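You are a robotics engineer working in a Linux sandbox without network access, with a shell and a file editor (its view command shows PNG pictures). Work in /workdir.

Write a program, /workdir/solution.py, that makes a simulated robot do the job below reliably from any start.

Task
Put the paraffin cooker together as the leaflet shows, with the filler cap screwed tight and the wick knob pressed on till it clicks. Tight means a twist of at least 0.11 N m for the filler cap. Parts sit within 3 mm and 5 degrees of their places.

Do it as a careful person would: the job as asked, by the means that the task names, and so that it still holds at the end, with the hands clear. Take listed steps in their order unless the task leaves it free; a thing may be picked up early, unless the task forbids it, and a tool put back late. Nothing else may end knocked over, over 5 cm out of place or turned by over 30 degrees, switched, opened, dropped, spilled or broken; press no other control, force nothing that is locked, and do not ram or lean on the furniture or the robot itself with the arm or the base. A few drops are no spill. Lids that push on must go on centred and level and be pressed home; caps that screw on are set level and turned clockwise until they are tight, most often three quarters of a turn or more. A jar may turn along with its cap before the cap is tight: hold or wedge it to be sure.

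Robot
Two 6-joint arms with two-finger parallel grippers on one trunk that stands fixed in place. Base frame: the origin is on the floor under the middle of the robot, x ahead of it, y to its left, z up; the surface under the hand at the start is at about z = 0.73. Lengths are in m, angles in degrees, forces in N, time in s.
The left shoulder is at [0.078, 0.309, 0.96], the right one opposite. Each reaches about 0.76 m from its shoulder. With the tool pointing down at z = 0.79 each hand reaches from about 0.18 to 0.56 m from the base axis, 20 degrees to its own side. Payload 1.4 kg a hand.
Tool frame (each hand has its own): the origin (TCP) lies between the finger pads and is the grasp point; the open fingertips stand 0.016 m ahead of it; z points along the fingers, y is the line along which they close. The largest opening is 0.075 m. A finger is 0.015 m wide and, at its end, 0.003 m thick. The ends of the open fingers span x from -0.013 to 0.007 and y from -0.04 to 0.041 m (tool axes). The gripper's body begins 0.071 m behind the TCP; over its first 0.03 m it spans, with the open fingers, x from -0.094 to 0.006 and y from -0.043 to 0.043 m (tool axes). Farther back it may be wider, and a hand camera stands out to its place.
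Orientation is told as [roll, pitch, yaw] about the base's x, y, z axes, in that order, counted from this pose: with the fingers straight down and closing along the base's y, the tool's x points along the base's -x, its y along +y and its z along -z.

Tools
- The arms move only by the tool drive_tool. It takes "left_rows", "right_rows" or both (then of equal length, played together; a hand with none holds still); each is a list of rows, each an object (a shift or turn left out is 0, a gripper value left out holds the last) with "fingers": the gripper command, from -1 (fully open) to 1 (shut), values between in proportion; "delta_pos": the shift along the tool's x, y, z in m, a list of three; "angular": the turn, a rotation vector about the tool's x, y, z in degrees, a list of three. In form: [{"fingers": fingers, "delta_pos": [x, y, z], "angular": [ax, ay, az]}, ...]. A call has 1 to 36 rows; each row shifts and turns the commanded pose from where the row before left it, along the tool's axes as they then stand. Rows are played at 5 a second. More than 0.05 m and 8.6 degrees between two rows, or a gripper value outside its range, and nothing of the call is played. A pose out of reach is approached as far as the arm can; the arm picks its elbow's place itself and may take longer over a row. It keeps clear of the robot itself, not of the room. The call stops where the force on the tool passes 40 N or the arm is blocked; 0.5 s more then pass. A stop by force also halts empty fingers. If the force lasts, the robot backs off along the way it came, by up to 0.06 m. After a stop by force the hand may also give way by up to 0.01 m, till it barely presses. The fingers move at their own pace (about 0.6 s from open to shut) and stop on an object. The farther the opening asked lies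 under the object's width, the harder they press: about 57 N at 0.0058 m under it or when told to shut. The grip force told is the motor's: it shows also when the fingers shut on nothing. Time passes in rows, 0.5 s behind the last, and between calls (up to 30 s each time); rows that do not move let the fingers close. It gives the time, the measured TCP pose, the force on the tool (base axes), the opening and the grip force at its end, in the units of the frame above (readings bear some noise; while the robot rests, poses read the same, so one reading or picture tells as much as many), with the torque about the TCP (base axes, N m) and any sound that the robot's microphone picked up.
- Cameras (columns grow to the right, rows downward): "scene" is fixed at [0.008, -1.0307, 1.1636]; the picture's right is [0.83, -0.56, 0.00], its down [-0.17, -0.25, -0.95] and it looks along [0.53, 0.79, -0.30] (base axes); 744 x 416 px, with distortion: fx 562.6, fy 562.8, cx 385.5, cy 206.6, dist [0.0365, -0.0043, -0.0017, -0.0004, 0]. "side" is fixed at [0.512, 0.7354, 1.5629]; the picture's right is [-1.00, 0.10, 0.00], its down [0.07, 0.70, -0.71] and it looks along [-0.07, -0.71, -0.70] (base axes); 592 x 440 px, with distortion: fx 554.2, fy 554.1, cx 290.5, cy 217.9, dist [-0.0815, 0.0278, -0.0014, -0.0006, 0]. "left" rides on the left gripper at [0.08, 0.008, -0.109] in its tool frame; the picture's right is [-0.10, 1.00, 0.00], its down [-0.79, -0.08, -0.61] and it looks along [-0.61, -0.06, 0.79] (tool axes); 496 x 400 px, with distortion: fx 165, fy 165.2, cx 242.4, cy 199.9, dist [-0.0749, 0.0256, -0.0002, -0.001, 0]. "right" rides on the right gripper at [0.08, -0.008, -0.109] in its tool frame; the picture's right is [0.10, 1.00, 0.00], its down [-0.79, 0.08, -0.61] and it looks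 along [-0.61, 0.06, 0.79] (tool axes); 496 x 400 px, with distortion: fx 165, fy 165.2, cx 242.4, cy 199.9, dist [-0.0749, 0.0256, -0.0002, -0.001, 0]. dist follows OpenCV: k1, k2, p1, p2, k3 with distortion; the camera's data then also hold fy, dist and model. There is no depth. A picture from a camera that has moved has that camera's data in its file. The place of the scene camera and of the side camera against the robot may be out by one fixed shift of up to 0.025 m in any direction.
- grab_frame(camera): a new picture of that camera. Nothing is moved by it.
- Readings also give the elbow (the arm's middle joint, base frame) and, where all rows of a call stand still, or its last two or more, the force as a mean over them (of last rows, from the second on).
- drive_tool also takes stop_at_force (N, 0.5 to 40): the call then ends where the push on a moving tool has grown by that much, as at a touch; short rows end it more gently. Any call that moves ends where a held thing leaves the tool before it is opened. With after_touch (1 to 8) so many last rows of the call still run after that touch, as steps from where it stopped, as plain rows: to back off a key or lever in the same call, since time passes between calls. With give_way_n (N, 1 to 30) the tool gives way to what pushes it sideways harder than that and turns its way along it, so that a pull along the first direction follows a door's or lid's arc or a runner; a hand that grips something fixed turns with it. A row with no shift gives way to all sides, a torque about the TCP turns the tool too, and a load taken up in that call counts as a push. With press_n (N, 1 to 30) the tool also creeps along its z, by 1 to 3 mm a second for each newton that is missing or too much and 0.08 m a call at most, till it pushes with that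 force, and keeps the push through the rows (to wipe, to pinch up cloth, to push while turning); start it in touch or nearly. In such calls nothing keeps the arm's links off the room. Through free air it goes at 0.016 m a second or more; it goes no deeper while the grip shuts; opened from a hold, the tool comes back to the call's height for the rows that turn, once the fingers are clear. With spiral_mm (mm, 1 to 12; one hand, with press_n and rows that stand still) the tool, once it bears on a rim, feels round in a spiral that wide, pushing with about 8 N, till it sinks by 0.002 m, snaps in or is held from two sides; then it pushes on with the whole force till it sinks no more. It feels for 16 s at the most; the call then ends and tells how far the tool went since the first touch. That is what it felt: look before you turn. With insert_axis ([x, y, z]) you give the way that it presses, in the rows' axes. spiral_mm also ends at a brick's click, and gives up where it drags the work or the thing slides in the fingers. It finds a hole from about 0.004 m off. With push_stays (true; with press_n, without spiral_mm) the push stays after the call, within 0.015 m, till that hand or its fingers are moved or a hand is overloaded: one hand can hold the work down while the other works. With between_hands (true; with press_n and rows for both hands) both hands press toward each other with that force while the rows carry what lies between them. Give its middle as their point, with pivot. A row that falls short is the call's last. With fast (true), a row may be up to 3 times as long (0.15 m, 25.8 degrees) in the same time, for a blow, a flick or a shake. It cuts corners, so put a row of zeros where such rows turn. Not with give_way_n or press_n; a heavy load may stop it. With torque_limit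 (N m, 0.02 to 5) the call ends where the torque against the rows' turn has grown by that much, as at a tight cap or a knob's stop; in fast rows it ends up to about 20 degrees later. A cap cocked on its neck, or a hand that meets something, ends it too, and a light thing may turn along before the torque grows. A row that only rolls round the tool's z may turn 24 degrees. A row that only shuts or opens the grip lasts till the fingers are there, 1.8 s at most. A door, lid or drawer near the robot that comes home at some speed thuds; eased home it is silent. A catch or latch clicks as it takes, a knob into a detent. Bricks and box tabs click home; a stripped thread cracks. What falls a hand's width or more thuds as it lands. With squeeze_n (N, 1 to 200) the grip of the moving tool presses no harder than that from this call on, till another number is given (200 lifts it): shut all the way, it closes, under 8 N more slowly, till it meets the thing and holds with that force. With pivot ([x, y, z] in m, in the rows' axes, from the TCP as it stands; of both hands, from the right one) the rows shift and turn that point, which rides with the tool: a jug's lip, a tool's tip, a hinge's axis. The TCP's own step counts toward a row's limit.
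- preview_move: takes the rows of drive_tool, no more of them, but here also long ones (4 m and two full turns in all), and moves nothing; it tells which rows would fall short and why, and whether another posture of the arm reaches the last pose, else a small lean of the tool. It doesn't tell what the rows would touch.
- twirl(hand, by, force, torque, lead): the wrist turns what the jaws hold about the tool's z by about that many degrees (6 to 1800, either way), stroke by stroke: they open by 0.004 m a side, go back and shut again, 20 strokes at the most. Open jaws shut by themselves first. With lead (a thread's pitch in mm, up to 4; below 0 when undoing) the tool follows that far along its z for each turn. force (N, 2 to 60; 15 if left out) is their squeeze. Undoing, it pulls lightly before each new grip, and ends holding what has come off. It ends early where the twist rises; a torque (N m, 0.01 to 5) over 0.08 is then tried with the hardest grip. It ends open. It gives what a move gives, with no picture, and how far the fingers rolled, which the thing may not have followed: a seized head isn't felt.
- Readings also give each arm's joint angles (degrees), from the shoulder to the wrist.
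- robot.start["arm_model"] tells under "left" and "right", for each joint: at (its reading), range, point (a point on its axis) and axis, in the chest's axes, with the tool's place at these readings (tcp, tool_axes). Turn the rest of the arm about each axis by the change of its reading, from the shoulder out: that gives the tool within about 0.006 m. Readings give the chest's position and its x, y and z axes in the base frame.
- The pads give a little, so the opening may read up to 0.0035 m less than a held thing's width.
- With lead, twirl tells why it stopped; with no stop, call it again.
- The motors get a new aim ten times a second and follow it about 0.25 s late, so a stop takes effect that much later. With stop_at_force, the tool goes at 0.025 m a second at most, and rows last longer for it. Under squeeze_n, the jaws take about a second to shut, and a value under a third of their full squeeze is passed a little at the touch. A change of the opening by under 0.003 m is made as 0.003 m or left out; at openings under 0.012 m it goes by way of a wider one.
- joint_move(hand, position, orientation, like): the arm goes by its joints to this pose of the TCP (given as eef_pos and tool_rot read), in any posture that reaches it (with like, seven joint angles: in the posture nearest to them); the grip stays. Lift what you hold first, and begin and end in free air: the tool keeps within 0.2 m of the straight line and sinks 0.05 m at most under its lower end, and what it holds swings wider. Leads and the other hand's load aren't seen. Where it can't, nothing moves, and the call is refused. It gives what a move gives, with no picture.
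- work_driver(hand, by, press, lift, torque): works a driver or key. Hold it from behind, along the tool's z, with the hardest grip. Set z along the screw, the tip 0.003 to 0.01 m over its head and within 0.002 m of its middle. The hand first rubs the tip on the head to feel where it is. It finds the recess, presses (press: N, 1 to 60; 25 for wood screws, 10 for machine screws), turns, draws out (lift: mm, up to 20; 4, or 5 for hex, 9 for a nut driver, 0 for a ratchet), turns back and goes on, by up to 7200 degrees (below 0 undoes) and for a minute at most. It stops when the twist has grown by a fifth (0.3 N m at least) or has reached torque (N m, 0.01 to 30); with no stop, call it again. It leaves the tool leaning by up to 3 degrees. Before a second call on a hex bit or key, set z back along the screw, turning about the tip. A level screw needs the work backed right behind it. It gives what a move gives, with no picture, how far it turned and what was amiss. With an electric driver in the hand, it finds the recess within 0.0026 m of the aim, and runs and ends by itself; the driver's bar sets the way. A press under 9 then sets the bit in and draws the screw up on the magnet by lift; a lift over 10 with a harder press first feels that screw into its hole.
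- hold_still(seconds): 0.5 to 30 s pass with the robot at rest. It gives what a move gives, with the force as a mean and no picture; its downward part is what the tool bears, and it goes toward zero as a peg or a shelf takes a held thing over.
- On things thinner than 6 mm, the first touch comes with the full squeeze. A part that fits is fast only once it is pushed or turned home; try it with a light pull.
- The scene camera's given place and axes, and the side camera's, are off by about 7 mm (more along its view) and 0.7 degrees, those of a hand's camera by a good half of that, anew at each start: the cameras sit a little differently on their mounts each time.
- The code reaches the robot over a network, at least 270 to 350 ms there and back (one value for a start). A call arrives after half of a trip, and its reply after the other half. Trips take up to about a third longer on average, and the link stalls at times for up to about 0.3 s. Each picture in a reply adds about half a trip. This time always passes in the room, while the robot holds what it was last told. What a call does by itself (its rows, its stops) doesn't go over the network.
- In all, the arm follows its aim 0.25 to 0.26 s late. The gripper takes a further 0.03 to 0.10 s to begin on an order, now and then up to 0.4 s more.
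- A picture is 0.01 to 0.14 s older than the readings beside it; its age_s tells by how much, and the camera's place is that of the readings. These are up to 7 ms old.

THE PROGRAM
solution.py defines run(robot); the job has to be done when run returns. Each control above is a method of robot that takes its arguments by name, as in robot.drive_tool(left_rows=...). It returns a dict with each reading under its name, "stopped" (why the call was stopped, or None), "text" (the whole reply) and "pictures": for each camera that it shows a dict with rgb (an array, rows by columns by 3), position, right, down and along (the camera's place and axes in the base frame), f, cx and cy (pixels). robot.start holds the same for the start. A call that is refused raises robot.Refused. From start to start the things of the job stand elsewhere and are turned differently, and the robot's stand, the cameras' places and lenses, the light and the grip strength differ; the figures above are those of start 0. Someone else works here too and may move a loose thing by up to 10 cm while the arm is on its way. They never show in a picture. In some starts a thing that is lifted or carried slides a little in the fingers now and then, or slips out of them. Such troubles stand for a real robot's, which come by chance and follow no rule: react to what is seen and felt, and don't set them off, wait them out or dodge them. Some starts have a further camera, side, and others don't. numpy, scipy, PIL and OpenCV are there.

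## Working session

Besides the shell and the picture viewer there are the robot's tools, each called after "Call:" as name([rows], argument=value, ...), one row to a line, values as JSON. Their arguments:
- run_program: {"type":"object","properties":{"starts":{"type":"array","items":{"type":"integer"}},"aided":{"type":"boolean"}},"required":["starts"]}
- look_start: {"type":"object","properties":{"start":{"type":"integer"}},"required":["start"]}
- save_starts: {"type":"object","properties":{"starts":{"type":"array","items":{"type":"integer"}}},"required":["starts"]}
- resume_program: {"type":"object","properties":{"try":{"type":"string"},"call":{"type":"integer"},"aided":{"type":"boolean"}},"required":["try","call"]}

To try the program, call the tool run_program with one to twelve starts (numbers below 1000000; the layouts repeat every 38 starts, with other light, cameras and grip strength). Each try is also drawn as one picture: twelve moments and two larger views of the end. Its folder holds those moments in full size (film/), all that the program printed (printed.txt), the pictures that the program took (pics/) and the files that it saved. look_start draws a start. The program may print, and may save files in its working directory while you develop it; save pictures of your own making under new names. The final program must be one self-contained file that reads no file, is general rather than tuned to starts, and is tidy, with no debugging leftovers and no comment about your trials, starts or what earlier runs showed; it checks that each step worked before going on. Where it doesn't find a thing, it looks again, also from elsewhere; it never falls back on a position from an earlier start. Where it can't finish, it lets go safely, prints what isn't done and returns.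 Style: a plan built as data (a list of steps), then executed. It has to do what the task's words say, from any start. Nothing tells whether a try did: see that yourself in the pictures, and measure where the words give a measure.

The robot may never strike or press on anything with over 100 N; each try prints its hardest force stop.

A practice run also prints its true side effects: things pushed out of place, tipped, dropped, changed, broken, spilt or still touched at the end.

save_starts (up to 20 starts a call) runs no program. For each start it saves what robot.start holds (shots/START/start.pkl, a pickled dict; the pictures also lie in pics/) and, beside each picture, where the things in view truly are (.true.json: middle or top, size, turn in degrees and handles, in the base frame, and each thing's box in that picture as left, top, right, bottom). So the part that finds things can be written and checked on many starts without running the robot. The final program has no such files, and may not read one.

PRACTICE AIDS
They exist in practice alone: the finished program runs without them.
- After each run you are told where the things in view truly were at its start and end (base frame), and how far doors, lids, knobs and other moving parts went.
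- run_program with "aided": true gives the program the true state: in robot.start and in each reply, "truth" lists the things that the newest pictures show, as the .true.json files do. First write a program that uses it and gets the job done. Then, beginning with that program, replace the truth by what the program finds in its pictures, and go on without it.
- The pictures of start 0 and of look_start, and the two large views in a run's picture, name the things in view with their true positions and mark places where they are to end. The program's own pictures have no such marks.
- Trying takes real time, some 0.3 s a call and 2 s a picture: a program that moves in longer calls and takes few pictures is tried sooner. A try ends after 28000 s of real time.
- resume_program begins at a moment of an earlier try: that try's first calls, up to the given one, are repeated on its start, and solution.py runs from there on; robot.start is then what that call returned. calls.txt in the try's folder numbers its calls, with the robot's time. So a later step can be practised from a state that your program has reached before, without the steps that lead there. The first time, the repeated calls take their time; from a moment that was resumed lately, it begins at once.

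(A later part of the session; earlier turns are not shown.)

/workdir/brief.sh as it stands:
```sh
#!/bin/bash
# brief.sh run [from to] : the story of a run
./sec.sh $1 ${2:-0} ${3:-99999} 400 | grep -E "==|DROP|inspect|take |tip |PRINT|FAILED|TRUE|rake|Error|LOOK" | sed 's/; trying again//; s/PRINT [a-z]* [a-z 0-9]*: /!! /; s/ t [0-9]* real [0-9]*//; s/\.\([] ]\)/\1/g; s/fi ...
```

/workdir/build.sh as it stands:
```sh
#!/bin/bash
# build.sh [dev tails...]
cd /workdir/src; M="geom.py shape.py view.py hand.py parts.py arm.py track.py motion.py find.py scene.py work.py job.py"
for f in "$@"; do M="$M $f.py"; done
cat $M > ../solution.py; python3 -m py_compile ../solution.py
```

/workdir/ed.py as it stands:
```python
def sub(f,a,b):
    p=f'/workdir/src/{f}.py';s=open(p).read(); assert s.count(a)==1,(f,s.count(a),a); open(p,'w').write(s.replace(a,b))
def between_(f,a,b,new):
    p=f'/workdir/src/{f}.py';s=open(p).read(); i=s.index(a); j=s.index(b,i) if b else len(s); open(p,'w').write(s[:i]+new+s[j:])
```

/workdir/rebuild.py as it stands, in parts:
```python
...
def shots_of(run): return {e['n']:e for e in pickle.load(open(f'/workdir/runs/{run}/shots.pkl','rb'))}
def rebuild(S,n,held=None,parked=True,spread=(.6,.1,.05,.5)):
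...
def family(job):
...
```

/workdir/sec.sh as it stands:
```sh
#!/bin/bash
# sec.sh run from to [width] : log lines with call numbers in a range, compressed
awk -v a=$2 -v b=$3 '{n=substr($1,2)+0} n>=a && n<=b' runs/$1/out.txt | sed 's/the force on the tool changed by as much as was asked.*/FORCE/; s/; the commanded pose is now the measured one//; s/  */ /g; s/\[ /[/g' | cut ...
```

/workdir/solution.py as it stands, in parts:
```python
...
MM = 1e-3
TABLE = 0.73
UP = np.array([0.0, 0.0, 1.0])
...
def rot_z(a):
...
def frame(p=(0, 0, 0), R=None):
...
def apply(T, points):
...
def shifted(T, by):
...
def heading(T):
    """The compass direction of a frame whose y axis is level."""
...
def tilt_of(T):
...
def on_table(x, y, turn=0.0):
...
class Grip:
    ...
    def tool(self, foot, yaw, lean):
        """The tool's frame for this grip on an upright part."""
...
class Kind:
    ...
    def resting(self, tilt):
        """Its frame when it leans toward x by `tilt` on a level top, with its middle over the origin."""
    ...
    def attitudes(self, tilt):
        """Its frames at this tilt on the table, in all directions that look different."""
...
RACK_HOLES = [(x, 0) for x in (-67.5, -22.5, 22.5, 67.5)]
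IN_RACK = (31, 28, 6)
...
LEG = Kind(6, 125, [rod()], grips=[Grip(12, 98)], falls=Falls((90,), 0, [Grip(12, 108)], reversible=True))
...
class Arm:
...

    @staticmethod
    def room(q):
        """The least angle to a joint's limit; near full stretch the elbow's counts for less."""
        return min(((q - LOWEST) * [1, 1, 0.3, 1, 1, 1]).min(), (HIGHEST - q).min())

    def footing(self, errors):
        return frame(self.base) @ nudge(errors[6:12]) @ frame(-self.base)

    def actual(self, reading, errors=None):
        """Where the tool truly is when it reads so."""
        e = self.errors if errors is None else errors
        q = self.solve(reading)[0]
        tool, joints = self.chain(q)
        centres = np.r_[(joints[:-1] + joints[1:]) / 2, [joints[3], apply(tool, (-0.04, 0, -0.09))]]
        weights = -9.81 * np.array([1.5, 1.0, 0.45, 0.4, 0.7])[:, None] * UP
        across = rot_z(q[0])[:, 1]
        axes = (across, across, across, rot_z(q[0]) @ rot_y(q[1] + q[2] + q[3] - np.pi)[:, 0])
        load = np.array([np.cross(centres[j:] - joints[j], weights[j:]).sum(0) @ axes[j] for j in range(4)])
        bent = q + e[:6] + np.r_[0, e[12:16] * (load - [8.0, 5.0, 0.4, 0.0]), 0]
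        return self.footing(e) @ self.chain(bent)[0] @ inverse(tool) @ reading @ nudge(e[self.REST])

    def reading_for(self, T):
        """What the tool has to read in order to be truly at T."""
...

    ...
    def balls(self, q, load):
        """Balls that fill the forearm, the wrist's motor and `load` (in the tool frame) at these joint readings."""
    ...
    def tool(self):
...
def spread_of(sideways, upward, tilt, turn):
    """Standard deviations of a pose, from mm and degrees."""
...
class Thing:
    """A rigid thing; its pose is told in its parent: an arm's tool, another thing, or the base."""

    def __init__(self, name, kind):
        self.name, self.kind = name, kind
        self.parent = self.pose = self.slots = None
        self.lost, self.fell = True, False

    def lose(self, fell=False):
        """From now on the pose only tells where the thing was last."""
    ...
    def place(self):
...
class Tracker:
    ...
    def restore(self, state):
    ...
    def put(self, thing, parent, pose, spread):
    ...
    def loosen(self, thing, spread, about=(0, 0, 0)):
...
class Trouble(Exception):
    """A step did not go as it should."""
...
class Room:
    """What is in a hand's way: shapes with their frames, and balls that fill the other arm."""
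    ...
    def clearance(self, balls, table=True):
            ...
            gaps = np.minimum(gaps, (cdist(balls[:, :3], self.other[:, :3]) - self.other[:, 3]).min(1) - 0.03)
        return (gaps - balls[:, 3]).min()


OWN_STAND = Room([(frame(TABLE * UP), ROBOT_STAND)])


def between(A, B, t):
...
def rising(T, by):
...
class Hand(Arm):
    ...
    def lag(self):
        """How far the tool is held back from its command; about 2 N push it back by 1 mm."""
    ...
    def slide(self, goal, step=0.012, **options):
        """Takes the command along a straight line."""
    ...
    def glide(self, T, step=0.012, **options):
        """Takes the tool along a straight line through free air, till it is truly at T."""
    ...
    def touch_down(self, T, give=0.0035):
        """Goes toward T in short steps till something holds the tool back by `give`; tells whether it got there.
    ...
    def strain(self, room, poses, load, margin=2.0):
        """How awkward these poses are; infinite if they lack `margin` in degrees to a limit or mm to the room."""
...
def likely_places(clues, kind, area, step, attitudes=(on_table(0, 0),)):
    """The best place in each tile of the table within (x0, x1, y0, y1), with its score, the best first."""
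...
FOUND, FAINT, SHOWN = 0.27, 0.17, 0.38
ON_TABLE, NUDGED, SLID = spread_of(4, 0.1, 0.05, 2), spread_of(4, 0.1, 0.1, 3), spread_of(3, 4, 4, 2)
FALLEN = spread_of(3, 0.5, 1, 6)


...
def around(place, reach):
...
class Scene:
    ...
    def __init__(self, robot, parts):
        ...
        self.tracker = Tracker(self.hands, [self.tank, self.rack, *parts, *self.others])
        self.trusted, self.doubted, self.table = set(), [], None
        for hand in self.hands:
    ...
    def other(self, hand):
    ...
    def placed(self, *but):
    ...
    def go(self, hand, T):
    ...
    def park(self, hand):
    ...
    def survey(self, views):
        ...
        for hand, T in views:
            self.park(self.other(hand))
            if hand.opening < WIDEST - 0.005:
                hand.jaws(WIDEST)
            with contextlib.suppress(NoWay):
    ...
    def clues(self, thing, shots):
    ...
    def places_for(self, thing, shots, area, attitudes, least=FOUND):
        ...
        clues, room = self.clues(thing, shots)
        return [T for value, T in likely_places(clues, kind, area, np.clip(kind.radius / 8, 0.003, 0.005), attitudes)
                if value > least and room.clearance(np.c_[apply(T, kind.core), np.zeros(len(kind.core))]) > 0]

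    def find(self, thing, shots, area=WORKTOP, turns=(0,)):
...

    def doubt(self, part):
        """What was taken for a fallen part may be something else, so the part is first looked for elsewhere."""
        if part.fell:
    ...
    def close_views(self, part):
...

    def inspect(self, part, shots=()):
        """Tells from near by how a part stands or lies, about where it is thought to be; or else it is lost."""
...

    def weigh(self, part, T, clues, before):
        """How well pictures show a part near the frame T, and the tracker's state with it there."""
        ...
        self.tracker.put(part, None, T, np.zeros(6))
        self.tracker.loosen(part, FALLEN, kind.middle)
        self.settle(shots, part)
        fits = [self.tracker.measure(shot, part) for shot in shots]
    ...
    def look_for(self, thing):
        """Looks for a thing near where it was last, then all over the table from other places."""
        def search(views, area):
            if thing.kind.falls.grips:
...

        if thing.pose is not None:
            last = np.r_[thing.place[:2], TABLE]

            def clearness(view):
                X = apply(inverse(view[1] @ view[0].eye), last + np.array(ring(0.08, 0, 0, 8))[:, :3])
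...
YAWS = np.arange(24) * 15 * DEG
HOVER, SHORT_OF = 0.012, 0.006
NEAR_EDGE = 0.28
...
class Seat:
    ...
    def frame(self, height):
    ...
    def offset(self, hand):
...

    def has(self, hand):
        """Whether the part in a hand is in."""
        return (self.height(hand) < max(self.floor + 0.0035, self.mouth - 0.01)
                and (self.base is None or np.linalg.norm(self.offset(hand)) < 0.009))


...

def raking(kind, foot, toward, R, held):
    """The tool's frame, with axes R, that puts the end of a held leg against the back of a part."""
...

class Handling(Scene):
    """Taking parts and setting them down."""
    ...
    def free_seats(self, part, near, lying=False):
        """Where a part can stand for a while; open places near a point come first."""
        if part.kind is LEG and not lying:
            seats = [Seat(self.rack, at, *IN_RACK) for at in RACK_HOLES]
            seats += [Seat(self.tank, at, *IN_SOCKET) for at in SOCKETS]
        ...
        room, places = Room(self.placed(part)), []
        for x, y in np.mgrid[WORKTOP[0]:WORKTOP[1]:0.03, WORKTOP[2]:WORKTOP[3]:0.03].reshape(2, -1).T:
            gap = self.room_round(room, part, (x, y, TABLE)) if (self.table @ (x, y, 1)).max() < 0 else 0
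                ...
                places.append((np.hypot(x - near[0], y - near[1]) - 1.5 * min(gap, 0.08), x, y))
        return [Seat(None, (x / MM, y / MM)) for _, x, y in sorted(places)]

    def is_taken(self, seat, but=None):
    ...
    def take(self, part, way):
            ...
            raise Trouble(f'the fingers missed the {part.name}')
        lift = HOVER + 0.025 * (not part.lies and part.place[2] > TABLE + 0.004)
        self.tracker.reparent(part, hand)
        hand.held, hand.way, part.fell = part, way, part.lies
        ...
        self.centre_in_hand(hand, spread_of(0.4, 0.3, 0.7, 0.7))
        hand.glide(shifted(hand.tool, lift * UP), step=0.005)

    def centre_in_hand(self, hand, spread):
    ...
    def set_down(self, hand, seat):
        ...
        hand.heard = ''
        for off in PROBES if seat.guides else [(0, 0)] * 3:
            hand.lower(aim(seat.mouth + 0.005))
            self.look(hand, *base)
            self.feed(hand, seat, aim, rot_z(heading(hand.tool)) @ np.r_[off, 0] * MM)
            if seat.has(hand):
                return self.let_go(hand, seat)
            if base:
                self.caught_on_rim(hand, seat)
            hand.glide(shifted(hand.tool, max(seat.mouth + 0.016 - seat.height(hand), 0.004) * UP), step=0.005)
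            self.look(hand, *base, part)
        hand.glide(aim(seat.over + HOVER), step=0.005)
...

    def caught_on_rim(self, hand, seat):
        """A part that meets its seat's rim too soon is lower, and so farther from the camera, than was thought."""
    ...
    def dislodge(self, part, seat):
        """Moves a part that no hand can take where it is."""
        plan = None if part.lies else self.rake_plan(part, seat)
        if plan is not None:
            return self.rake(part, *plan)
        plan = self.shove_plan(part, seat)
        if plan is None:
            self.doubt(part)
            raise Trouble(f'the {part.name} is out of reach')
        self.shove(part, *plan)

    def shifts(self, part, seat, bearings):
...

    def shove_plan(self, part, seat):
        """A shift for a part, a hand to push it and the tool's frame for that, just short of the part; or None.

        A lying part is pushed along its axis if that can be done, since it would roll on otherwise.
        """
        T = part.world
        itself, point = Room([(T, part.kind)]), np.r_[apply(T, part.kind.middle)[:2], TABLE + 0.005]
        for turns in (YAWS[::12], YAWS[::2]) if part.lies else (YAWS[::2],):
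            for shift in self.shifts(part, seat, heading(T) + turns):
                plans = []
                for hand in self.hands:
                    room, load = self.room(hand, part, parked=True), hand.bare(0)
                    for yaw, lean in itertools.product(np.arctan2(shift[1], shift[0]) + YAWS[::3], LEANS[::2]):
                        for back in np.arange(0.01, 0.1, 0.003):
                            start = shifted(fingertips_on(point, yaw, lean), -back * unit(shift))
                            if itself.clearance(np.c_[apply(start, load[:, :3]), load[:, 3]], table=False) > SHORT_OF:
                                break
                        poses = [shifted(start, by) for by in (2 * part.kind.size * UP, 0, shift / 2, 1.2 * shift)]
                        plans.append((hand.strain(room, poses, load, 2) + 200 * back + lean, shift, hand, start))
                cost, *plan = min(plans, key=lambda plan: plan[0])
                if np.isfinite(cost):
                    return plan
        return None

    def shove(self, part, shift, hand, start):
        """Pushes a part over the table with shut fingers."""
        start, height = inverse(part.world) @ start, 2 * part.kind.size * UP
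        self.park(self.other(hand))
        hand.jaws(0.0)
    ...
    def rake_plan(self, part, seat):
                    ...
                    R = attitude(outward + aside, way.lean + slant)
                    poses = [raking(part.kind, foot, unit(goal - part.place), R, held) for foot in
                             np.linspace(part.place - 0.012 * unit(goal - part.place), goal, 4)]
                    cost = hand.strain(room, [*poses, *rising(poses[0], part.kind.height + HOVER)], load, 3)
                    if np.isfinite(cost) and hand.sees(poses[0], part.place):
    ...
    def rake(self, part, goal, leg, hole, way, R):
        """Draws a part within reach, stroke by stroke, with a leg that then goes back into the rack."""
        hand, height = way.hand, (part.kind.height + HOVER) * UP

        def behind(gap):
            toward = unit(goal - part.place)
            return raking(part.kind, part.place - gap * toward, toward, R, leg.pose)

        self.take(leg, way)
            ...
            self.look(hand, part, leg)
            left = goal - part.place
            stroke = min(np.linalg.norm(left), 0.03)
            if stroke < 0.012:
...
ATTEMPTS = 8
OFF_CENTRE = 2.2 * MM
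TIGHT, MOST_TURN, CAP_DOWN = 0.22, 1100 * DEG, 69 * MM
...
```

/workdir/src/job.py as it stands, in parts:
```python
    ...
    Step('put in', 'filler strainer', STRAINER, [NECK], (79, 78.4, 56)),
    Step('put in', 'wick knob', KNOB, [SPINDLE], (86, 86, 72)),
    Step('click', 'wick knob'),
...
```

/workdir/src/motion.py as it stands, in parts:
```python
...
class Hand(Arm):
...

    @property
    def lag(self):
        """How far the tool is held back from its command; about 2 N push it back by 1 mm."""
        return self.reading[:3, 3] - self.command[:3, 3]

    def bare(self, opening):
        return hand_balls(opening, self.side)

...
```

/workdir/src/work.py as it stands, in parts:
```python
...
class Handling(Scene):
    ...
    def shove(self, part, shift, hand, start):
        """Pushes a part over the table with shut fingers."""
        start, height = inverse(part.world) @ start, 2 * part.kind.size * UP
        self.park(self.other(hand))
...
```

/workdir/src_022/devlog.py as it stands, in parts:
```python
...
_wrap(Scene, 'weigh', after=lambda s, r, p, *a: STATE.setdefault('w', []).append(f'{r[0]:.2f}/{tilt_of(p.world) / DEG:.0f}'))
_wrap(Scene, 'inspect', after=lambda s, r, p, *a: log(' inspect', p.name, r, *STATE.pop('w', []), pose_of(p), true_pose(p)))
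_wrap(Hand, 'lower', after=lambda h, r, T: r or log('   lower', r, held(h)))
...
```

```bash
cd /workdir; ./sec.sh 023_start1005 100 175 170 | grep -v "let_go\|seen \[\|tank~" | head -22; echo; ./sec.sh 023_start1003 0 9999 170 | awk '/== put in outer/{p=1} /== put in burner/{p=0} p' | grep -v "tank~" | head -30
```

```text
[102] SAYS heard: snap
[104] == put in filler cap t 196 real 579
[104] rake filler cap [659.3 356.2 730. ] to [648.9 394.8 730. ] leg 1 lean 45
[104] take leg 1 left lean 35 yaw 0 cost 1.7
[107] look 107 left leg1:54/0.57/0.8 leg1~:54/0.58/1.8 top:186/0.66/1.2
[110] look 110 left leg1:56/0.56/2.8 leg1~:56/0.59/1.2 top:192/0.64/1.3
[113] taken [62.1 0. 96.4] lag [-0. -0.2 -1.6] F [-0.1 0.1 -1.8] Mz -0.03 open 10.4 
[115] look 115 left leg1:38/0.56/0.4 leg1~:39/0.62/1.5 cap:44/0.66/1.2 top:61/0.68/1.7
[117] lower False [205.9 365. 10.5] tilt [-10.6 2.8] yaw -15 lag [2.9 0.6 4. ] F [-1.1 0.8 3.3] Mz 0.01 open 10.4
[117] PRINT put in filler cap: the leg met something on the way down to the filler cap; trying again
[117] set_down leg rack [-67.5 0. 0. ]
[119] set_down tank [56.5 56.5 0. ]
[119] look 119 left legra:93/0.35/2.7 legra~:96/0.45/1.0 leg1:58/0.56/0.7 leg1~:67/0.53/1.6 top:187/0.66/1.6
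[136] touch [62.1 55. 58.9] tilt [-1.6 0.7] yaw -30 lag [5.1 -2.2 7.8] F [-0.8 0.4 9.5] Mz 0.03 open 10.4
[139] LOOK FOR leg rack
[146] found [0.5 0.3 0.7] 
[146] rake filler cap [660.4 355.9 730. ] to [650. 394.5 730. ] leg 2 lean 45
[146] take leg 2 left lean 35 yaw 0 cost 1.8
[146] look 146 left legra:106/0.60/1.1 legra:92/0.65/0.8 legra:87/0.62/0.7 legra:101/0.61/2.0
[149] look 149 left leg2:54/0.64/1.1 leg2~:54/0.63/0.7 cap:15/0.74/0.5 top:194/0.65/1.1
[152] look 152 left leg2:56/0.59/1.0 leg2~:56/0.59/0.8 cap:12/0.73/0.4 top:202/0.64/0.7
[156] taken [62.3 -0.6 96.7] lag [0.3 0.3 1.5] F [-0.3 -0.7 -1.2] Mz 0.00 open 10.7 

[369] == put in outer flame tube t 684 real 1211
[369] take outer flame tube right lean 28 yaw 15 cost 2.0
[372] PRINT put in outer flame tube: the outer flame tube is not where it was; trying again
[372] LOOK FOR outer flame tube
[372] look 372 right outer:210/0.13/1.4 outer~:206/0.17/1.4 tank:192/0.55/0.8 sprea:67/0.59/0.5
[386] inspect outer flame tube True 0.65/0 0.35/90 [380. -164. 42.] t0 h1 None
[386] found [0.4 -0.2 0.7] 
[386] take outer flame tube right lean 35 yaw 15 cost 2.0
[386] look 386 left outer:107/0.70/0.7 outer:125/0.73/0.7 outer:145/0.66/1.3 outer:122/0.73/1.6 outer:145/0.66/0.8 outer:110/0.70/0.3 outer:130/0.56/1.2 outer:154/0.24/1.
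[390] look 390 right outer:218/0.62/1.1 outer~:218/0.62/0.6 tank:161/0.61/0.8 sprea:47/0.55/0.8
[393] look 393 right outer:248/0.64/2.3 outer~:246/0.65/1.4 tank:89/0.62/1.0 sprea:38/0.66/1.7
[397] taken [36.4 -0.4 58.5] lag [-0.3 0. 0.8] F [1. 0.1 -0.5] Mz -0.01 open 57.7 
[397] set_down tank [0. 0. 0.]
[397] PRINT put in outer flame tube: the right hand finds no clear way; trying again
[397] set_down None [370. -180. 0.]
[399] look 399 right outer:208/0.62/1.7 outer~:210/0.62/0.5 tank:78/0.61/1.1 sprea:67/0.63/1.0
[403] look 403 right tank:67/0.59/1.3 sprea:54/0.53/1.3
[406] touch [-147. -28.9 -0.3] tilt [-1.5 -0.7] yaw 15 lag [6.5 3.1 4.4] F [-2.8 -1.5 7.4] Mz -0.01 open 57.7
[406] let_go [-147. -28.9 -0.3] tilt [-1.5 -0.7] yaw 15 lag [6.5 3.1 4.4] F [-2.8 -1.5 7.4] Mz -0.01 open 57.7
[410] take outer flame tube right lean 35 yaw 15 cost 2.0
[413] look 413 right outer:221/0.63/0.2 outer~:221/0.63/0.2 tank:149/0.65/1.2 sprea:53/0.61/1.0
[416] look 416 right outer:248/0.65/1.6 outer~:248/0.65/1.6 tank:82/0.63/0.7 sprea:56/0.61/1.9
[420] taken [35.7 -0.1 57.4] lag [-0.4 -0.9 0.5] F [-0.7 -0.3 -0.2] Mz 0.02 open 58.9 
[420] set_down tank [0. 0. 0.]
[434] let_go [1. -0.9 66.2] tilt [-0.2 -0.1] yaw 15 lag [-1.2 -1.3 5.1] F [-2. -0.8 8.4] Mz -0.05 open 58.9
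[438] seen [0.58, 0.38]
```

```bash
cd /workdir; cat > e10.py <<'EOF'
from ed import *
# --- feeding
sub('work', '''    def has(self, hand):
        """Whether the part in a hand is in."""
        return (self.height(hand) < max(self.floor + 0.0035, self.mouth - 0.01)
                and (self.base is None or np.linalg.norm(self.offset(hand)) < 0.009))
''', '''    def has(self, hand):
        """Whether the part in a hand is deep enough to be let go."""
        return self.height(hand) < max(self.floor + 0.0035, self.mouth - 0.01)
''')
sub('work', '''        for off in PROBES if seat.guides else [(0, 0)] * 3:
''', '''        for off in PROBES if seat.guides else PROBES[:1] * 3:
''')
sub('work', '''            self.feed(hand, seat, aim, rot_z(heading(hand.tool)) @ np.r_[off, 0] * MM)
            if seat.has(hand):
                return self.let_go(hand, seat)
            if base:
                self.caught_on_rim(hand, seat)
            hand.glide(shifted(hand.tool, max(seat.mouth + 0.016 - seat.height(hand), 0.004) * UP), step=0.005)
''', '''            if self.feed(hand, seat, aim, rot_z(heading(hand.tool)) @ np.r_[off, 0] * MM):
                return self.let_go(hand, seat)
            if base:
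                self.caught_on_rim(hand, seat)
            # Lifting from the command unbends the wrist, which would wedge the part in its seat.
            rise = max(seat.mouth + 0.016 - seat.height(hand), 0.004) + hand.lag[2]
            hand.glide(shifted(hand.actual(hand.command), rise * UP), step=0.005)
''')
between_('work', '''    @staticmethod
    def feed(''', '''    def caught_on_rim(''', '''    @staticmethod
    def feed(hand, seat, aim, off):
        """Lowers the part, taking out what the joints' friction adds sideways; tells whether it went into its seat."""
        trim = off
        stops = seat.mouth + np.array([4, 3, 2, 1]) * MM if seat.guides else seat.floor + np.array([15, 9, 5, 4, 3]) * MM
        for height in stops if seat.base else ():
            hand.slide(hand.reading_for(shifted(aim(height), trim)), 0.002)
            trim = trim + np.clip(0.7 * (off - seat.offset(hand)), -0.0008, 0.0008)
        if not seat.guides:
            hand.touch_down(shifted(aim(seat.floor + (0.001 if seat.base else -0.005)), trim))
            return seat.has(hand)
        give = min(0.0035 / hand.tool[2, 2] ** 2, 0.007)
        unhindered = hand.touch_down(shifted(aim(seat.mouth - 0.0035 - give), trim), give)
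        if np.linalg.norm(seat.offset(hand)) > BESIDE:
            return False
        if unhindered:
            trim = trim + np.clip(seat.offset(hand) - off, -0.003, 0.003)
            hand.touch_down(shifted(aim(seat.floor - 0.005), trim), 0.007)
        return seat.has(hand)

''')
sub('work', 'HOVER, SHORT_OF = 0.012, 0.006', 'HOVER, SHORT_OF, BESIDE = 0.012, 0.006, 0.009')
sub('job', 'OFF_CENTRE = 2.2 * MM', 'OFF_CENTRE = 2 * MM')
# --- legs wait in the rack or on the table
between_('work', '''        if part.kind is LEG and not lying:
            seats = [''', '''        for x, y in np.mgrid''', '''        holes = [Seat(self.rack, at, *IN_RACK) for at in RACK_HOLES if part.kind is LEG and not lying]
        holes.sort(key=lambda hole: np.linalg.norm(hole.frame(0)[:3, 3] - near))
        room, places = Room(self.placed(part)), []
''')
sub('work', '''        return [Seat(None, (x / MM, y / MM)) for _, x, y in sorted(places)]
''', '''        return ([hole for hole in holes if not self.is_taken(hole, part)]
                + [Seat(None, (x / MM, y / MM)) for _, x, y in sorted(places)])
''')
sub('scene', "self.trusted, self.doubted, self.table = set(), [], None", "self.trusted, self.doubted, self.table = {self.rack}, [], None")
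# --- perches
sub('track', '''    """A rigid thing; its pose is told in its parent: an arm's tool, another thing, or the base."""
''', '''    """A rigid thing; its pose is told in its parent: an arm's tool, another thing, or the base.

    `perches` are the places above the table that it was last taken from or brought to.
    """
''')
sub('track', "        self.lost, self.fell = True, False\n", "        self.lost, self.fell, self.perches = True, False, []\n")
sub('work', '''        lift = HOVER + 0.025 * (not part.lies and part.place[2] > TABLE + 0.004)
''', '''        perched = not part.lies and part.place[2] > TABLE + 0.004
        part.perches = [part.place] if perched else []
''')
sub('work', "        hand.glide(shifted(hand.tool, lift * UP), step=0.005)\n", "        hand.glide(shifted(hand.tool, (HOVER + 0.025 * perched) * UP), step=0.005)\n")
sub('work', '''        self.park(self.other(hand))
        self.go(hand, aim(seat.over + HOVER))
        self.tracker.loosen(part, spread_of(0.3''', '''        part.perches += [seat.frame(height)[:3, 3] for height in (seat.floor, seat.mouth) if base]
        self.park(self.other(hand))
        self.go(hand, aim(seat.over + HOVER))
        self.tracker.loosen(part, spread_of(0.3''')
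between_('scene', "    def inspect(self, part, shots=()):", "    def weigh(", '''    def inspect(self, part, shots=(), guesses=()):
        """Tells from near by how a part stands or lies, about where it is thought to be; or else it is lost."""
        expected = part.world
        shots = self.survey(self.close_views(part)) or shots
        part.lose()
        (clues, room), before = self.clues(part, shots), self.tracker.state()
        verdicts = [(*self.weigh(part, T, clues, before), T[:3, 2] @ expected[:3, 2])
                    for T in guesses or self.guesses(part, clues, room)]
        value, state, _ = max(verdicts, key=lambda verdict: verdict[0] + 0.01 * verdict[2], default=(0, before, 0))
        self.tracker.restore(state if value > SHOWN else before)
        return value > SHOWN

    @staticmethod
    def guesses(part, clues, room):
        """The likeliest frame for each way in which a part may rest on the table near its last place."""
        kind, area, guesses = part.kind, around(apply(part.world, part.kind.middle), 0.039), []
        for tilt in part.tilts:
            for _, T in likely_places(clues, kind, area, 0.002, kind.attitudes(tilt))[:1]:
                guesses.append(T)
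                if np.sin(tilt) > 0.9 and not kind.falls.reversible:
                    guesses.append(on_table(*apply(T, kind.middle)[:2], heading(T) + np.pi) @ kind.resting(tilt))
        return [T for T in guesses if room.admits(kind, T)]

''')
sub('scene', '''        return [T for value, T in likely_places(clues, kind, area, np.clip(kind.radius / 8, 0.003, 0.005), attitudes)
                if value > least and room.clearance(np.c_[apply(T, kind.core), np.zeros(len(kind.core))]) > 0]
''', '''        return [T for value, T in likely_places(clues, kind, area, np.clip(kind.radius / 8, 0.003, 0.005), attitudes)
                if value > least and room.admits(kind, T)]
''')
sub('motion', '''        return (gaps - balls[:, 3]).min()
''', '''        return (gaps - balls[:, 3]).min()

    def admits(self, kind, T):
        """Whether a shape with the frame T has its core outside all that is there."""
        return self.clearance(np.c_[apply(T, kind.core), np.zeros(len(kind.core))]) > 0
''')
sub('scene', "        self.tracker.loosen(part, FALLEN, kind.middle)\n", "        self.tracker.loosen(part, spread_of(max(3, kind.radius / MM / 12), 0.5, 1, 6), kind.middle)\n")
sub('scene', "FALLEN = spread_of(3, 0.5, 1, 6)\n", "")
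sub('scene', '''    def doubt(self, part):
''', '''    def find_perched(self, part):
        """A part that was lost over a seat may stand on it or in it."""
        last, perches = part.pose, part.perches
        guesses = [frame(place, rot_z(heading(last))) for place in perches
                   if np.linalg.norm((place - part.place)[:2]) < part.kind.radius + 0.02]
        if guesses:
            part.perches = []
            self.tracker.put(part, None, guesses[0], ON_TABLE)
            if not self.inspect(part, guesses=guesses):
                part.pose = last
        return not part.lost

    def doubt(self, part):
''')
sub('scene', '''        """Looks for a thing near where it was last, then all over the table from other places."""
''', '''        """Looks for a thing where it was last and near there, then all over the table from other places."""
''')
sub('scene', '''        if thing.pose is not None:
            last =''', '''        if thing.pose is not None:
            if self.find_perched(thing):
                return
            last =''')
sub('scene', '''        last, perches = part.pose, part.perches
        guesses = [frame(place, rot_z(heading(last))) for place in perches
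''', '''        last = part.pose
        guesses = [frame(place, rot_z(heading(last))) for place in part.perches
''')
sub('work', '''        stops = seat.mouth + np.array([4, 3, 2, 1]) * MM if seat.guides else seat.floor + np.array([15, 9, 5, 4, 3]) * MM
        for height in stops if seat.base else ():
''', '''        stops = seat.mouth + np.r_[4, 3, 2, 1] * MM if seat.guides else seat.floor + np.r_[15, 9, 5, 4, 3] * MM
        for height in stops if seat.base else ():
''')
EOF
python3 e10.py; sed -i "s/_wrap(Scene, 'inspect', after=lambda s, r, p, \*a:/_wrap(Scene, 'inspect', after=lambda s, r, p, *a, **k:/" src/devlog.py; ./build.sh; awk 'length>120{print FNR": "length}' solution.py; cat t61.py; cat rebuild.py; cat src/xr.py
```

```text
exec(open('rebuild.py').read())
S=shots_of('022_start2');job,hand,T=rebuild(S,198);family(job);p=T['filler cap'];p.fell=True
seat=Seat(job.tank,NECK,79,78.4,56)
for k in range(3):
    t=time.time();way,st=job.righting_move(p,seat);print(way.hand.name,way.lean/DEG,way.cost,st.at,np.array(st.turns)[:2]/DEG,tilt_of(way.rest)/DEG,time.time()-t)
    job.tracker.put(p,None,turned(st.frame(0),st.turns[0])@way.rest,ON_TABLE)
    if not p.lies: break
S=shots_of('022_start43');job,hand,T=rebuild(S,55);family(job);p=T['filler strainer'];p.fell=True
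job.tracker.put(p,None,on_table(.391,-.172,-78*DEG)@p.kind.resting(81.5*DEG),ON_TABLE)
seat=Seat(job.tank,NECK,79,78.4,56)
for turns in (YAWS[::12],YAWS[::2]): print(np.round(np.array(job.shifts(p,seat,heading(p.world)+turns))*1000))
print(job.shove_plan(p,seat))
"""Rebuilds a Job from a logged shot."""
import pickle,time,sys
exec(''.join(open(f'/workdir/src/{f}.py').read() for f in 'geom shape view hand parts arm track motion find scene work job'.split()))
np.set_printoptions(precision=2,suppress=True,linewidth=200)
_d=open('/workdir/dev.py').read();exec(_d[_d.index('def virtual'):_d.index('def truth')])
class Fake:
    Refused=Exception
    def __init__(s,start): s.start=pickle.load(open(f'/workdir/shots/{start}/start.pkl','rb'))
def data(e):
    T=e['told'];return dict(rgb=cv2.imdecode(e['png'],1),f=e['focal'][0],fy=e['focal'][1],cx=e['centre'][0],cy=e['centre'][1],dist=e['dist'],position=T[:3,3],right=T[:3,0],down=T[:3,1],along=T[:3,2])
def shots_of(run): return {e['n']:e for e in pickle.load(open(f'/workdir/runs/{run}/shots.pkl','rb'))}
def rebuild(S,n,held=None,parked=True,spread=(.6,.1,.05,.5)):
    job=Job(Fake(0));e=S[n];H={h.name:h for h in job.hands};job.tracker.cov*=.01
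    for x in S.values():
        if x['n']<=n:
            h=H[x['hand']];h.errors=x['errors'].copy();h.mount=inverse(x['reading'])@x['told'];h.opening=x['opening'];h.reading=h.command=h.seen_at=x['reading']
    hand=H[e['hand']];o=job.other(hand)
    if parked: o.reading=o.command=o.chain(o.rest_joints)[0]
    T={t.name:t for t in job.tracker.things}
    for name,W in e['things'].items(): job.tracker.put(T[name],None,W,spread_of(*spread))
    job.table=ConvexHull([W[:2,3] for k,W in next(x for x in S.values() if len(x['things'])>12)['things'].items() if 'leaflet' not in k and 'pack' not in k]).equations
    if held:
        p=T[held];job.tracker.reparent(p,hand);hand.held=p;hand.way=Way(hand,p.kind.grips[0],0,0)
    return job,hand,T
def shot_of(job,e):
    h={h.name:h for h in job.hands}[e['hand']];h.opening=e['opening'];return Shot(h,data(e))
def overlay(job,shot,thing,W,N=420):
    cam=shot.camera;E=job.tracker.points_in_view(shot,thing,inverse(cam)@thing.world,cam)
    return virtual(shot.picture,cam,apply(thing.world,thing.kind.middle),W,N,[(apply(thing.world,E[:,:3]),(0,255,255))],.8)
def family(job):
    for h in job.hands: h.errors[22:]=0; job.tracker.cov[h.slots,h.slots]=np.diag(np.r_[Arm.SPREAD[:22]*.1,Arm.SPREAD[22:]]**2)
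    for t in job.parts:
        if t.lost or isinstance(t.parent,Hand): continue
        if t.place[2]>TABLE+.03: job.tracker.put(t,job.tank,inverse(job.tank.world)@t.world,spread_of(.5,.5,.3,.5))
        elif t.kind is LEG and t.place[2]>TABLE+.003: job.tracker.put(t,job.rack,inverse(job.rack.world)@t.world,spread_of(.5,.5,.3,.5))
def resumed(robot, run, n, held=None):
    S = {e['n']: e for e in pickle.load(open(f'/workdir/runs/{run}/shots.pkl', 'rb')) if 'reading' in e}
    live = robot.start; robot = Counted(robot); robot.start = pickle.load(open('/workdir/shots/0/start.pkl', 'rb'))
    job = Job(robot); H = {h.name: h for h in job.hands}; e = S[n]; CALLS[0] = n
    for h in job.hands: job.tracker.cov[h.slots, h.slots] = np.diag(np.r_[Arm.SPREAD[:22] * 0.12, Arm.SPREAD[22:]] ** 2)
    for x in S.values():
        if x['n'] <= n:
            h = H[x['hand']]; h.errors = x['errors'].copy(); h.mount = inverse(x['reading']) @ x['told']; h.seen_at = x['reading']
    r = robot._r.hold_still(seconds=0.5)
    for h in job.hands: h.note(r); h.command = h.reading
    T = {t.name: t for t in job.tracker.things}; sp = spread_of(1, .1, .05, .5)
    for name, W in e['things'].items(): job.tracker.put(T[name], None, W, sp)
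    for t in job.parts:
        if t.lost or t.name == held: continue
        if t.place[2] > TABLE + 0.03: job.tracker.put(t, job.tank, inverse(job.tank.world) @ t.world, sp / 2)
        elif t.kind is LEG and t.place[2] > TABLE + 0.003: job.tracker.put(t, job.rack, inverse(job.rack.world) @ t.world, sp / 2)
    job.table = ConvexHull([W[:2, 3] for k, W in next(x for x in S.values() if len(x['things']) > 12)['things'].items() if 'leaflet' not in k and 'pack' not in k]).equations
    if held:
        hand = H[e['hand']]; p = T[held]; job.tracker.reparent(p, hand); hand.held = p; hand.way = Way(hand, p.kind.grips[0], 0, 0)
    return job, T
def experiment(f):
    def run(robot):
        try: f(robot)
        except Exception: log(traceback.format_exc()); _print(traceback.format_exc()[-600:])
        log('END', stamp()); dump()
    return run
def joints_told(h): return np.array(h.robot.last[h.name + '_joint angles'])
```

```bash
cd /workdir; export OMP_NUM_THREADS=1; cat > t64.py <<'EOF'
exec(open('rebuild.py').read())
S=shots_of('022_start43');job,hand,T=rebuild(S,55);family(job);p=T['filler strainer'];p.fell=True
job.tracker.put(p,None,on_table(.391,-.172,-78*DEG)@p.kind.resting(81.5*DEG),ON_TABLE)
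seat=Seat(job.tank,NECK,79,78.4,56)
print({t.name:np.round(t.place[:2]*1000) for t in job.tracker.known() if np.linalg.norm(t.place-p.place)<.25})
part=p;W=p.world
itself, point = Room([(W, part.kind)]), np.r_[apply(W, part.kind.middle)[:2], TABLE + 0.005]
for shift in job.shifts(p,seat,heading(W)+YAWS[::12])+job.shifts(p,seat,heading(W)+YAWS[::2])[:4]:
    out=[]
    for hand in job.hands:
        room, load = job.room(hand, part, parked=True), hand.bare(0)
        for yaw, lean in itertools.product(np.arctan2(shift[1], shift[0]) + YAWS[::3], LEANS[::2]):
            for back in np.arange(0.01, 0.1, 0.003):
                start = shifted(fingertips_on(point, yaw, lean), -back * unit(shift))
                if itself.clearance(np.c_[apply(start, load[:, :3]), load[:, 3]], table=False) > SHORT_OF: break
            poses = [shifted(start, by) for by in (2 * part.kind.size * UP, 0, shift / 2, 1.2 * shift)]
            Q=[hand.posture(P) for P in poses]
            if min(r for _,r in Q)>2*DEG: out.append((min(g:=[round(hand.gap(room,q,load)/MM) for q,_ in Q]),g,hand.name,round(wrap(yaw)/DEG),round(lean/DEG),round(back/MM)))
    print(np.round(shift*1000),sorted(out)[-3:])
EOF
python3 t64.py
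```

```text
{'tank': array([ 502., -148.]), 'filler strainer': array([ 388., -157.]), 'wick carrier': array([361.,  11.]), 'inner flame tube': array([ 313., -160.]), 'outer flame tube': array([ 331., -362.]), 'flame spreader': array([ 309., -269.])}
[ 12. -59.   0.] [(-3, [14, -3, -2, 8], 'right', 102, 35, 34), (-1, [6, -1, -1, 7], 'right', 12, 35, 28), (-1, [15, 6, -1, 0], 'right', -78, 20, 43)]
[-17.  78.   0.] [(-4, [14, -2, -4, 11], 'right', -33, 35, 37), (-2, [16, 6, 0, -2], 'right', 102, 20, 43), (-1, [6, 2, -1, 0], 'right', 12, 35, 28)]
[-30. -27.   0.] [(-17, [-5, -17, -8, -4], 'left', -93, 35, 25), (-15, [-6, -15, -4, 11], 'right', 87, 20, 25), (-15, [-5, -15, -1, 7], 'right', 87, 35, 25)]
[-12. -38.   0.] [(-10, [-2, -10, -7, 0], 'right', 72, 20, 31), (-9, [-2, -9, -4, -4], 'right', 72, 35, 34), (-8, [-2, -8, -3, -8], 'right', 72, 48, 40)]
[-39.  -8.   0.] [(-17, [-6, -17, -7, -6], 'right', -78, 20, 22), (-17, [-5, -17, -7, -6], 'left', -78, 48, 22), (-16, [-5, -16, -2, -12], 'left', -78, 35, 22)]
[ 12. -59.   0.] [(-3, [14, -3, -2, 8], 'right', 102, 35, 34), (-1, [6, -1, -1, 7], 'right', 12, 35, 28), (-1, [15, 6, -1, 0], 'right', -78, 20, 43)]
```

```bash
cd /workdir; export OMP_NUM_THREADS=1; cat > e11.py <<'EOF'
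from ed import *
between_('work', "    def shove_plan(self, part, seat):", "    def shove(self, part", '''    def shove_plan(self, part, seat):
        """A shift for a part, a hand to push it and the tool's frame for that, just short of the part; or None.

        A lying part is pushed along its axis if that can be done, since it would roll on otherwise.
        """
        for turns in (YAWS[::12], YAWS[::2]) if part.lies else (YAWS[::2],):
            shifts = self.shifts(part, seat, heading(part.world) + turns)
            for aside, shift in itertools.product((0, 0.006, -0.006), shifts):
                cost, hand, start = min(self.pushes(part, shift, aside), key=lambda push: push[0])
                if np.isfinite(cost):
                    return shift, hand, start
        return None

    def pushes(self, part, shift, aside):
        """The cost, hand and first tool frame for each way to push a part, `aside` of its middle."""
        itself = Room([(part.world, part.kind)])
        point = footprint(part)[0] + aside * np.cross(UP, unit(shift)) + 0.005 * UP
        for hand in self.hands:
            room, load = self.room(hand, part, parked=True), hand.bare(0)
            for yaw, lean in itertools.product(np.arctan2(shift[1], shift[0]) + YAWS[::3], LEANS[::2]):
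                for back in np.arange(0.01, 0.1, 0.003):
                    start = shifted(fingertips_on(point, yaw, lean), -back * unit(shift))
                    if itself.clearance(np.c_[apply(start, load[:, :3]), load[:, 3]], table=False) > SHORT_OF:
                        break
                poses = [shifted(start, by) for by in (2 * part.kind.size * UP, 0, shift / 2, 1.2 * shift)]
                yield hand.strain(room, poses, load, 2) + 200 * back + lean, hand, start

''')
between_('work', "def raking(kind, foot, toward, R, held):", "class Handling(", '''def footprint(part):
    """The point of the table under a part's middle, how far the part reaches from there, and at what height."""
    kind = part.kind
    if np.sin(tilt_of(part.world)) > 0.5:
        return np.r_[apply(part.world, kind.middle)[:2], TABLE], max(kind.radius, kind.height / 2), 1.3 * kind.radius
    return np.r_[part.place[:2], TABLE], kind.radius, 2 * kind.bulk[0, 5]


def raking(part, toward, ahead, R, held):
    """The tool's frame, with axes R, that puts the end of a held leg at the back of a part and on by `ahead`."""
    (middle, radius, height), axis = footprint(part), R @ held[:3, 2]
    touch = middle + (ahead - radius - LEG.radius) * toward + height * UP
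    return frame(touch - axis * (height - 0.006) / axis[2] - R @ held[:3, 3], R)


''')
sub('work', "        plan = None if part.lies else self.rake_plan(part, seat)\n        if plan is not None:\n            return self.rake(part, *plan)\n        plan = self.shove_plan(part, seat)\n        if plan is None:\n            self.doubt(part)\n            raise Trouble(f'the {part.name} is out of reach')\n        self.shove(part, *plan)\n",
'''        means = [(self.rake_plan, self.rake), (self.shove_plan, self.shove)]
        for planner, move in means[::-1] if part.lies else means:
            plan = planner(part, seat)
            if plan is not None:
                return move(part, *plan)
        self.doubt(part)
        raise Trouble(f'the {part.name} is out of reach')
''')
sub('work', '''                    poses = [raking(part.kind, foot, unit(goal - part.place), R, held) for foot in
                             np.linspace(part.place - 0.012 * unit(goal - part.place), goal, 4)]
''', '''                    poses = [raking(part, unit(shift), ahead, R, held)
                             for ahead in np.linspace(-0.012, np.linalg.norm(shift), 4)]
''')
sub('work', '''            toward = unit(goal - part.place)
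            return raking(part.kind, part.place - gap * toward, toward, R, leg.pose)
''', '''            return raking(part, unit((goal - part.place) * [1, 1, 0]), -gap, R, leg.pose)
''')
sub('work', "            left = goal - part.place\n", "            left = (goal - part.place) * [1, 1, 0]\n")
sub('work', "rising(poses[0], part.kind.height + HOVER)]", "rising(poses[0], 2 * part.kind.size + HOVER)]")
sub('work', "hand, height = way.hand, (part.kind.height + HOVER) * UP", "hand, height = way.hand, (2 * part.kind.size + HOVER) * UP")
EOF
python3 e11.py; ./build.sh;  awk 'length>120{print FNR": "length}' solution.py; python3 t61.py | tail -9; ./brief.sh 022_start48 | grep -i knob | head -12; ./brief.sh 022_start61 | grep -i jacket | head -12
```

```text
 [ 12. -59.   0.]
 [-17.  78.   0.]
 [-54.  59.   0.]
 [-15. -13.   0.]
 [-27.  30.   0.]
 [-20.  -4.   0.]
 [ -6. -19.   0.]
 [-40.  45.   0.]]
None
[117] == put in knob
[117] rake knob [754 291 730] to [711.6 333.4 730 ] leg 1 lean 65
[163] raked [717.1 335.9 730 ] knob[2,1,0]
[163] take knob left lean 48 yaw 0 cost 3.9
[173] DROP knob [729 269 57] t60 h-102
[174] LOOK FOR knob
[185] inspect knob True 0.36/0 0.42/90 0.51/90 0.31/180 [759 264 14] t90 h-100 true [754 262 14] t88
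[185] !! the knob is out of reach
[185] LOOK FOR knob
[227] inspect knob False 0.20/0 0.15/90 0.22/90 0.05/180 [244 567 14] t90 h-0 true [754 262 14] t88
[234] inspect knob False 0.14/0 0.11/90 0.16/90 -0.01/180 [244 501 14] t90 h180 true [754 262 14] t88
[268] inspect knob False 0.25/0 0.16/90 0.25/90 0.26/180 [562 165 14] t90 h30 true [754 262 14] t88
[552] == put in jacket
[552] take jacket right lean 42 yaw 345 cost 3.3
[564] DROP jacket [375 -361 74] t64 h6
[565] LOOK FOR jacket
[579] inspect jacket True 0.52/0 0.31/90 [323 -496 47] t0 h-0 true [327 -491 54] t8
[579] take jacket right lean 35 yaw 315 cost 3.3
[582] !! the jacket is not where it was
[582] LOOK FOR jacket
[596] inspect jacket True 0.54/0 0.33/90 [324 -495 47] t0 h-0 true [327 -491 54] t8
[596] take jacket right lean 28 yaw 330 cost 3.3
[599] !! the jacket is not where it was
[599] LOOK FOR jacket
```

```bash
cd /workdir; export OMP_NUM_THREADS=1; cat > e12.py <<'EOF'
from ed import *
sub('track', '''    @property
    def tilts(self):''', '''    @property
    def crest(self):
        """How high it reaches over the table."""
        return apply(self.world, self.kind.balls[:, :3])[:, 2].max() - TABLE

    @property
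    def tilts(self):''')
sub('work', "rising(poses[0], 2 * part.kind.size + HOVER)]", "rising(poses[0], part.crest + HOVER)]")
sub('work', "hand, height = way.hand, (2 * part.kind.size + HOVER) * UP", "hand, height = way.hand, (part.crest + HOVER) * UP")
sub('work', "for by in (2 * part.kind.size * UP, 0, shift / 2, 1.2 * shift)]", "for by in ((part.crest + HOVER) * UP, 0, shift / 2, 1.2 * shift)]")
sub('work', "start, height = inverse(part.world) @ start, 2 * part.kind.size * UP", "start, height = inverse(part.world) @ start, (part.crest + HOVER) * UP")
EOF
python3 e12.py; cat > t64.py <<'EOF'
exec(open('rebuild.py').read())
S=shots_of('022_start43');job,hand,T=rebuild(S,55);family(job);p=T['filler strainer'];p.fell=True
job.tracker.put(p,None,on_table(.391,-.172,-78*DEG)@p.kind.resting(81.5*DEG),ON_TABLE)
seat=Seat(job.tank,NECK,79,78.4,56)
part=p;W=p.world
itself = Room([(W, part.kind)])
for shift in job.shifts(p,seat,heading(W)+YAWS[::12]):
  for aside in (0,.006,-.006):
    out=[];point = footprint(part)[0] + aside * np.cross(UP, unit(shift)) + 0.005 * UP
    for hand in job.hands:
        room, load = job.room(hand, part, parked=True), hand.bare(0)
        for yaw, lean in itertools.product(np.arctan2(shift[1], shift[0]) + YAWS[::2], LEANS[:8]):
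            for back in np.arange(0.01, 0.1, 0.003):
                start = shifted(fingertips_on(point, yaw, lean), -back * unit(shift))
                if itself.clearance(np.c_[apply(start, load[:, :3]), load[:, 3]], table=False) > SHORT_OF: break
            poses = [shifted(start, by) for by in (2 * part.kind.size * UP, 0, shift / 2, 1.2 * shift)]
            Q=[hand.posture(P) for P in poses]
            if min(r for _,r in Q)>2*DEG: out.append((min(g:=[round(hand.gap(room,q,load)/MM) for q,_ in Q]),g,hand.name,round(wrap(yaw)/DEG),round(lean/DEG),round(back/MM)))
    print(np.round(shift*1000),aside,sorted(out)[-2:])
S=shots_of('022_start48');job,hand,T=rebuild(S,185);family(job);p=T['wick knob'];p.fell=True
job.tracker.put(p,None,on_table(.759,.264,-100*DEG)@p.kind.resting(90*DEG),ON_TABLE)
t=time.time();r=job.rake_plan(p,Seat(job.tank,SPINDLE,86,86,72));print(r and (r[0],r[1].name,r[3].lean/DEG),time.time()-t)
EOF
python3 t64.py
```

```text
[ 12. -59.   0.] 0 [(-1, [6, -1, -1, 7], 'right', 12, 35, 28), (-1, [15, 6, -1, 0], 'right', -78, 20, 43)]
[ 12. -59.   0.] 0.006 [(-5, [9, -3, -5, -2], 'right', -78, 10, 43), (-4, [10, 0, -4, -3], 'right', -78, 20, 43)]
[ 12. -59.   0.] -0.006 [(1, [20, 1, 5, 11], 'right', 102, 28, 31), (2, [21, 11, 2, 6], 'right', -78, 20, 43)]
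[-17.  78.   0.] 0 [(-1, [6, 2, -1, 0], 'right', 12, 35, 28), (0, [16, 2, 0, 7], 'right', 102, 10, 46)]
[-17.  78.   0.] 0.006 [(1, [21, 8, 1, 8], 'right', 102, 10, 46), (1, [21, 11, 5, 1], 'right', 102, 20, 43)]
[-17.  78.   0.] -0.006 [(-5, [11, 3, -5, 7], 'right', -48, 35, 37), (-4, [10, 1, -4, -3], 'right', 102, 20, 43)]
None 7.867742538452148
```

```bash
cd /workdir; export OMP_NUM_THREADS=1; python3 - <<'EOF'
from ed import *
sub('work', "yield hand.strain(room, poses, load, 2) + 200 * back + lean, hand, start", "yield hand.strain(room, poses, load, 1) + 200 * back + lean, hand, start")
sub('work', "(0, 0.006, -0.006)", "(0, 0.007, -0.007)")
EOF
cat > t64.py <<'EOF'
exec(open('rebuild.py').read())
S=shots_of('022_start43');job,hand,T=rebuild(S,55);family(job);p=T['filler strainer'];p.fell=True
job.tracker.put(p,None,on_table(.391,-.172,-78*DEG)@p.kind.resting(81.5*DEG),ON_TABLE)
t=time.time();r=job.shove_plan(p,Seat(job.tank,NECK,79,78.4,56));print(r and r[0],time.time()-t)
S=shots_of('022_start48');job,hand,T=rebuild(S,185);family(job);p=T['wick knob'];p.fell=True
print({t.name:np.round(t.place[:2]*1000) for t in job.tracker.known() if np.linalg.norm(t.place[:2]-(.759,.264))<.3})
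job.tracker.put(p,None,on_table(.759,.264,-100*DEG)@p.kind.resting(90*DEG),ON_TABLE)
print(np.round(np.array(job.shifts(p,Seat(job.tank,SPINDLE,86,86,72),np.arange(105, 256, 15) * DEG))*1000))
EOF
python3 t64.py
```

```text
[-0.02  0.08  0.  ] 1.8741247653961182
{'leg rack': array([528., 287.]), 'leg 1': array([461., 287.]), 'leg 2': array([506., 287.]), 'leg 3': array([551., 287.]), 'leg 4': array([596., 288.]), 'cooker top': array([533., 140.]), 'candle pack': array([525., 400.])}
[]
```

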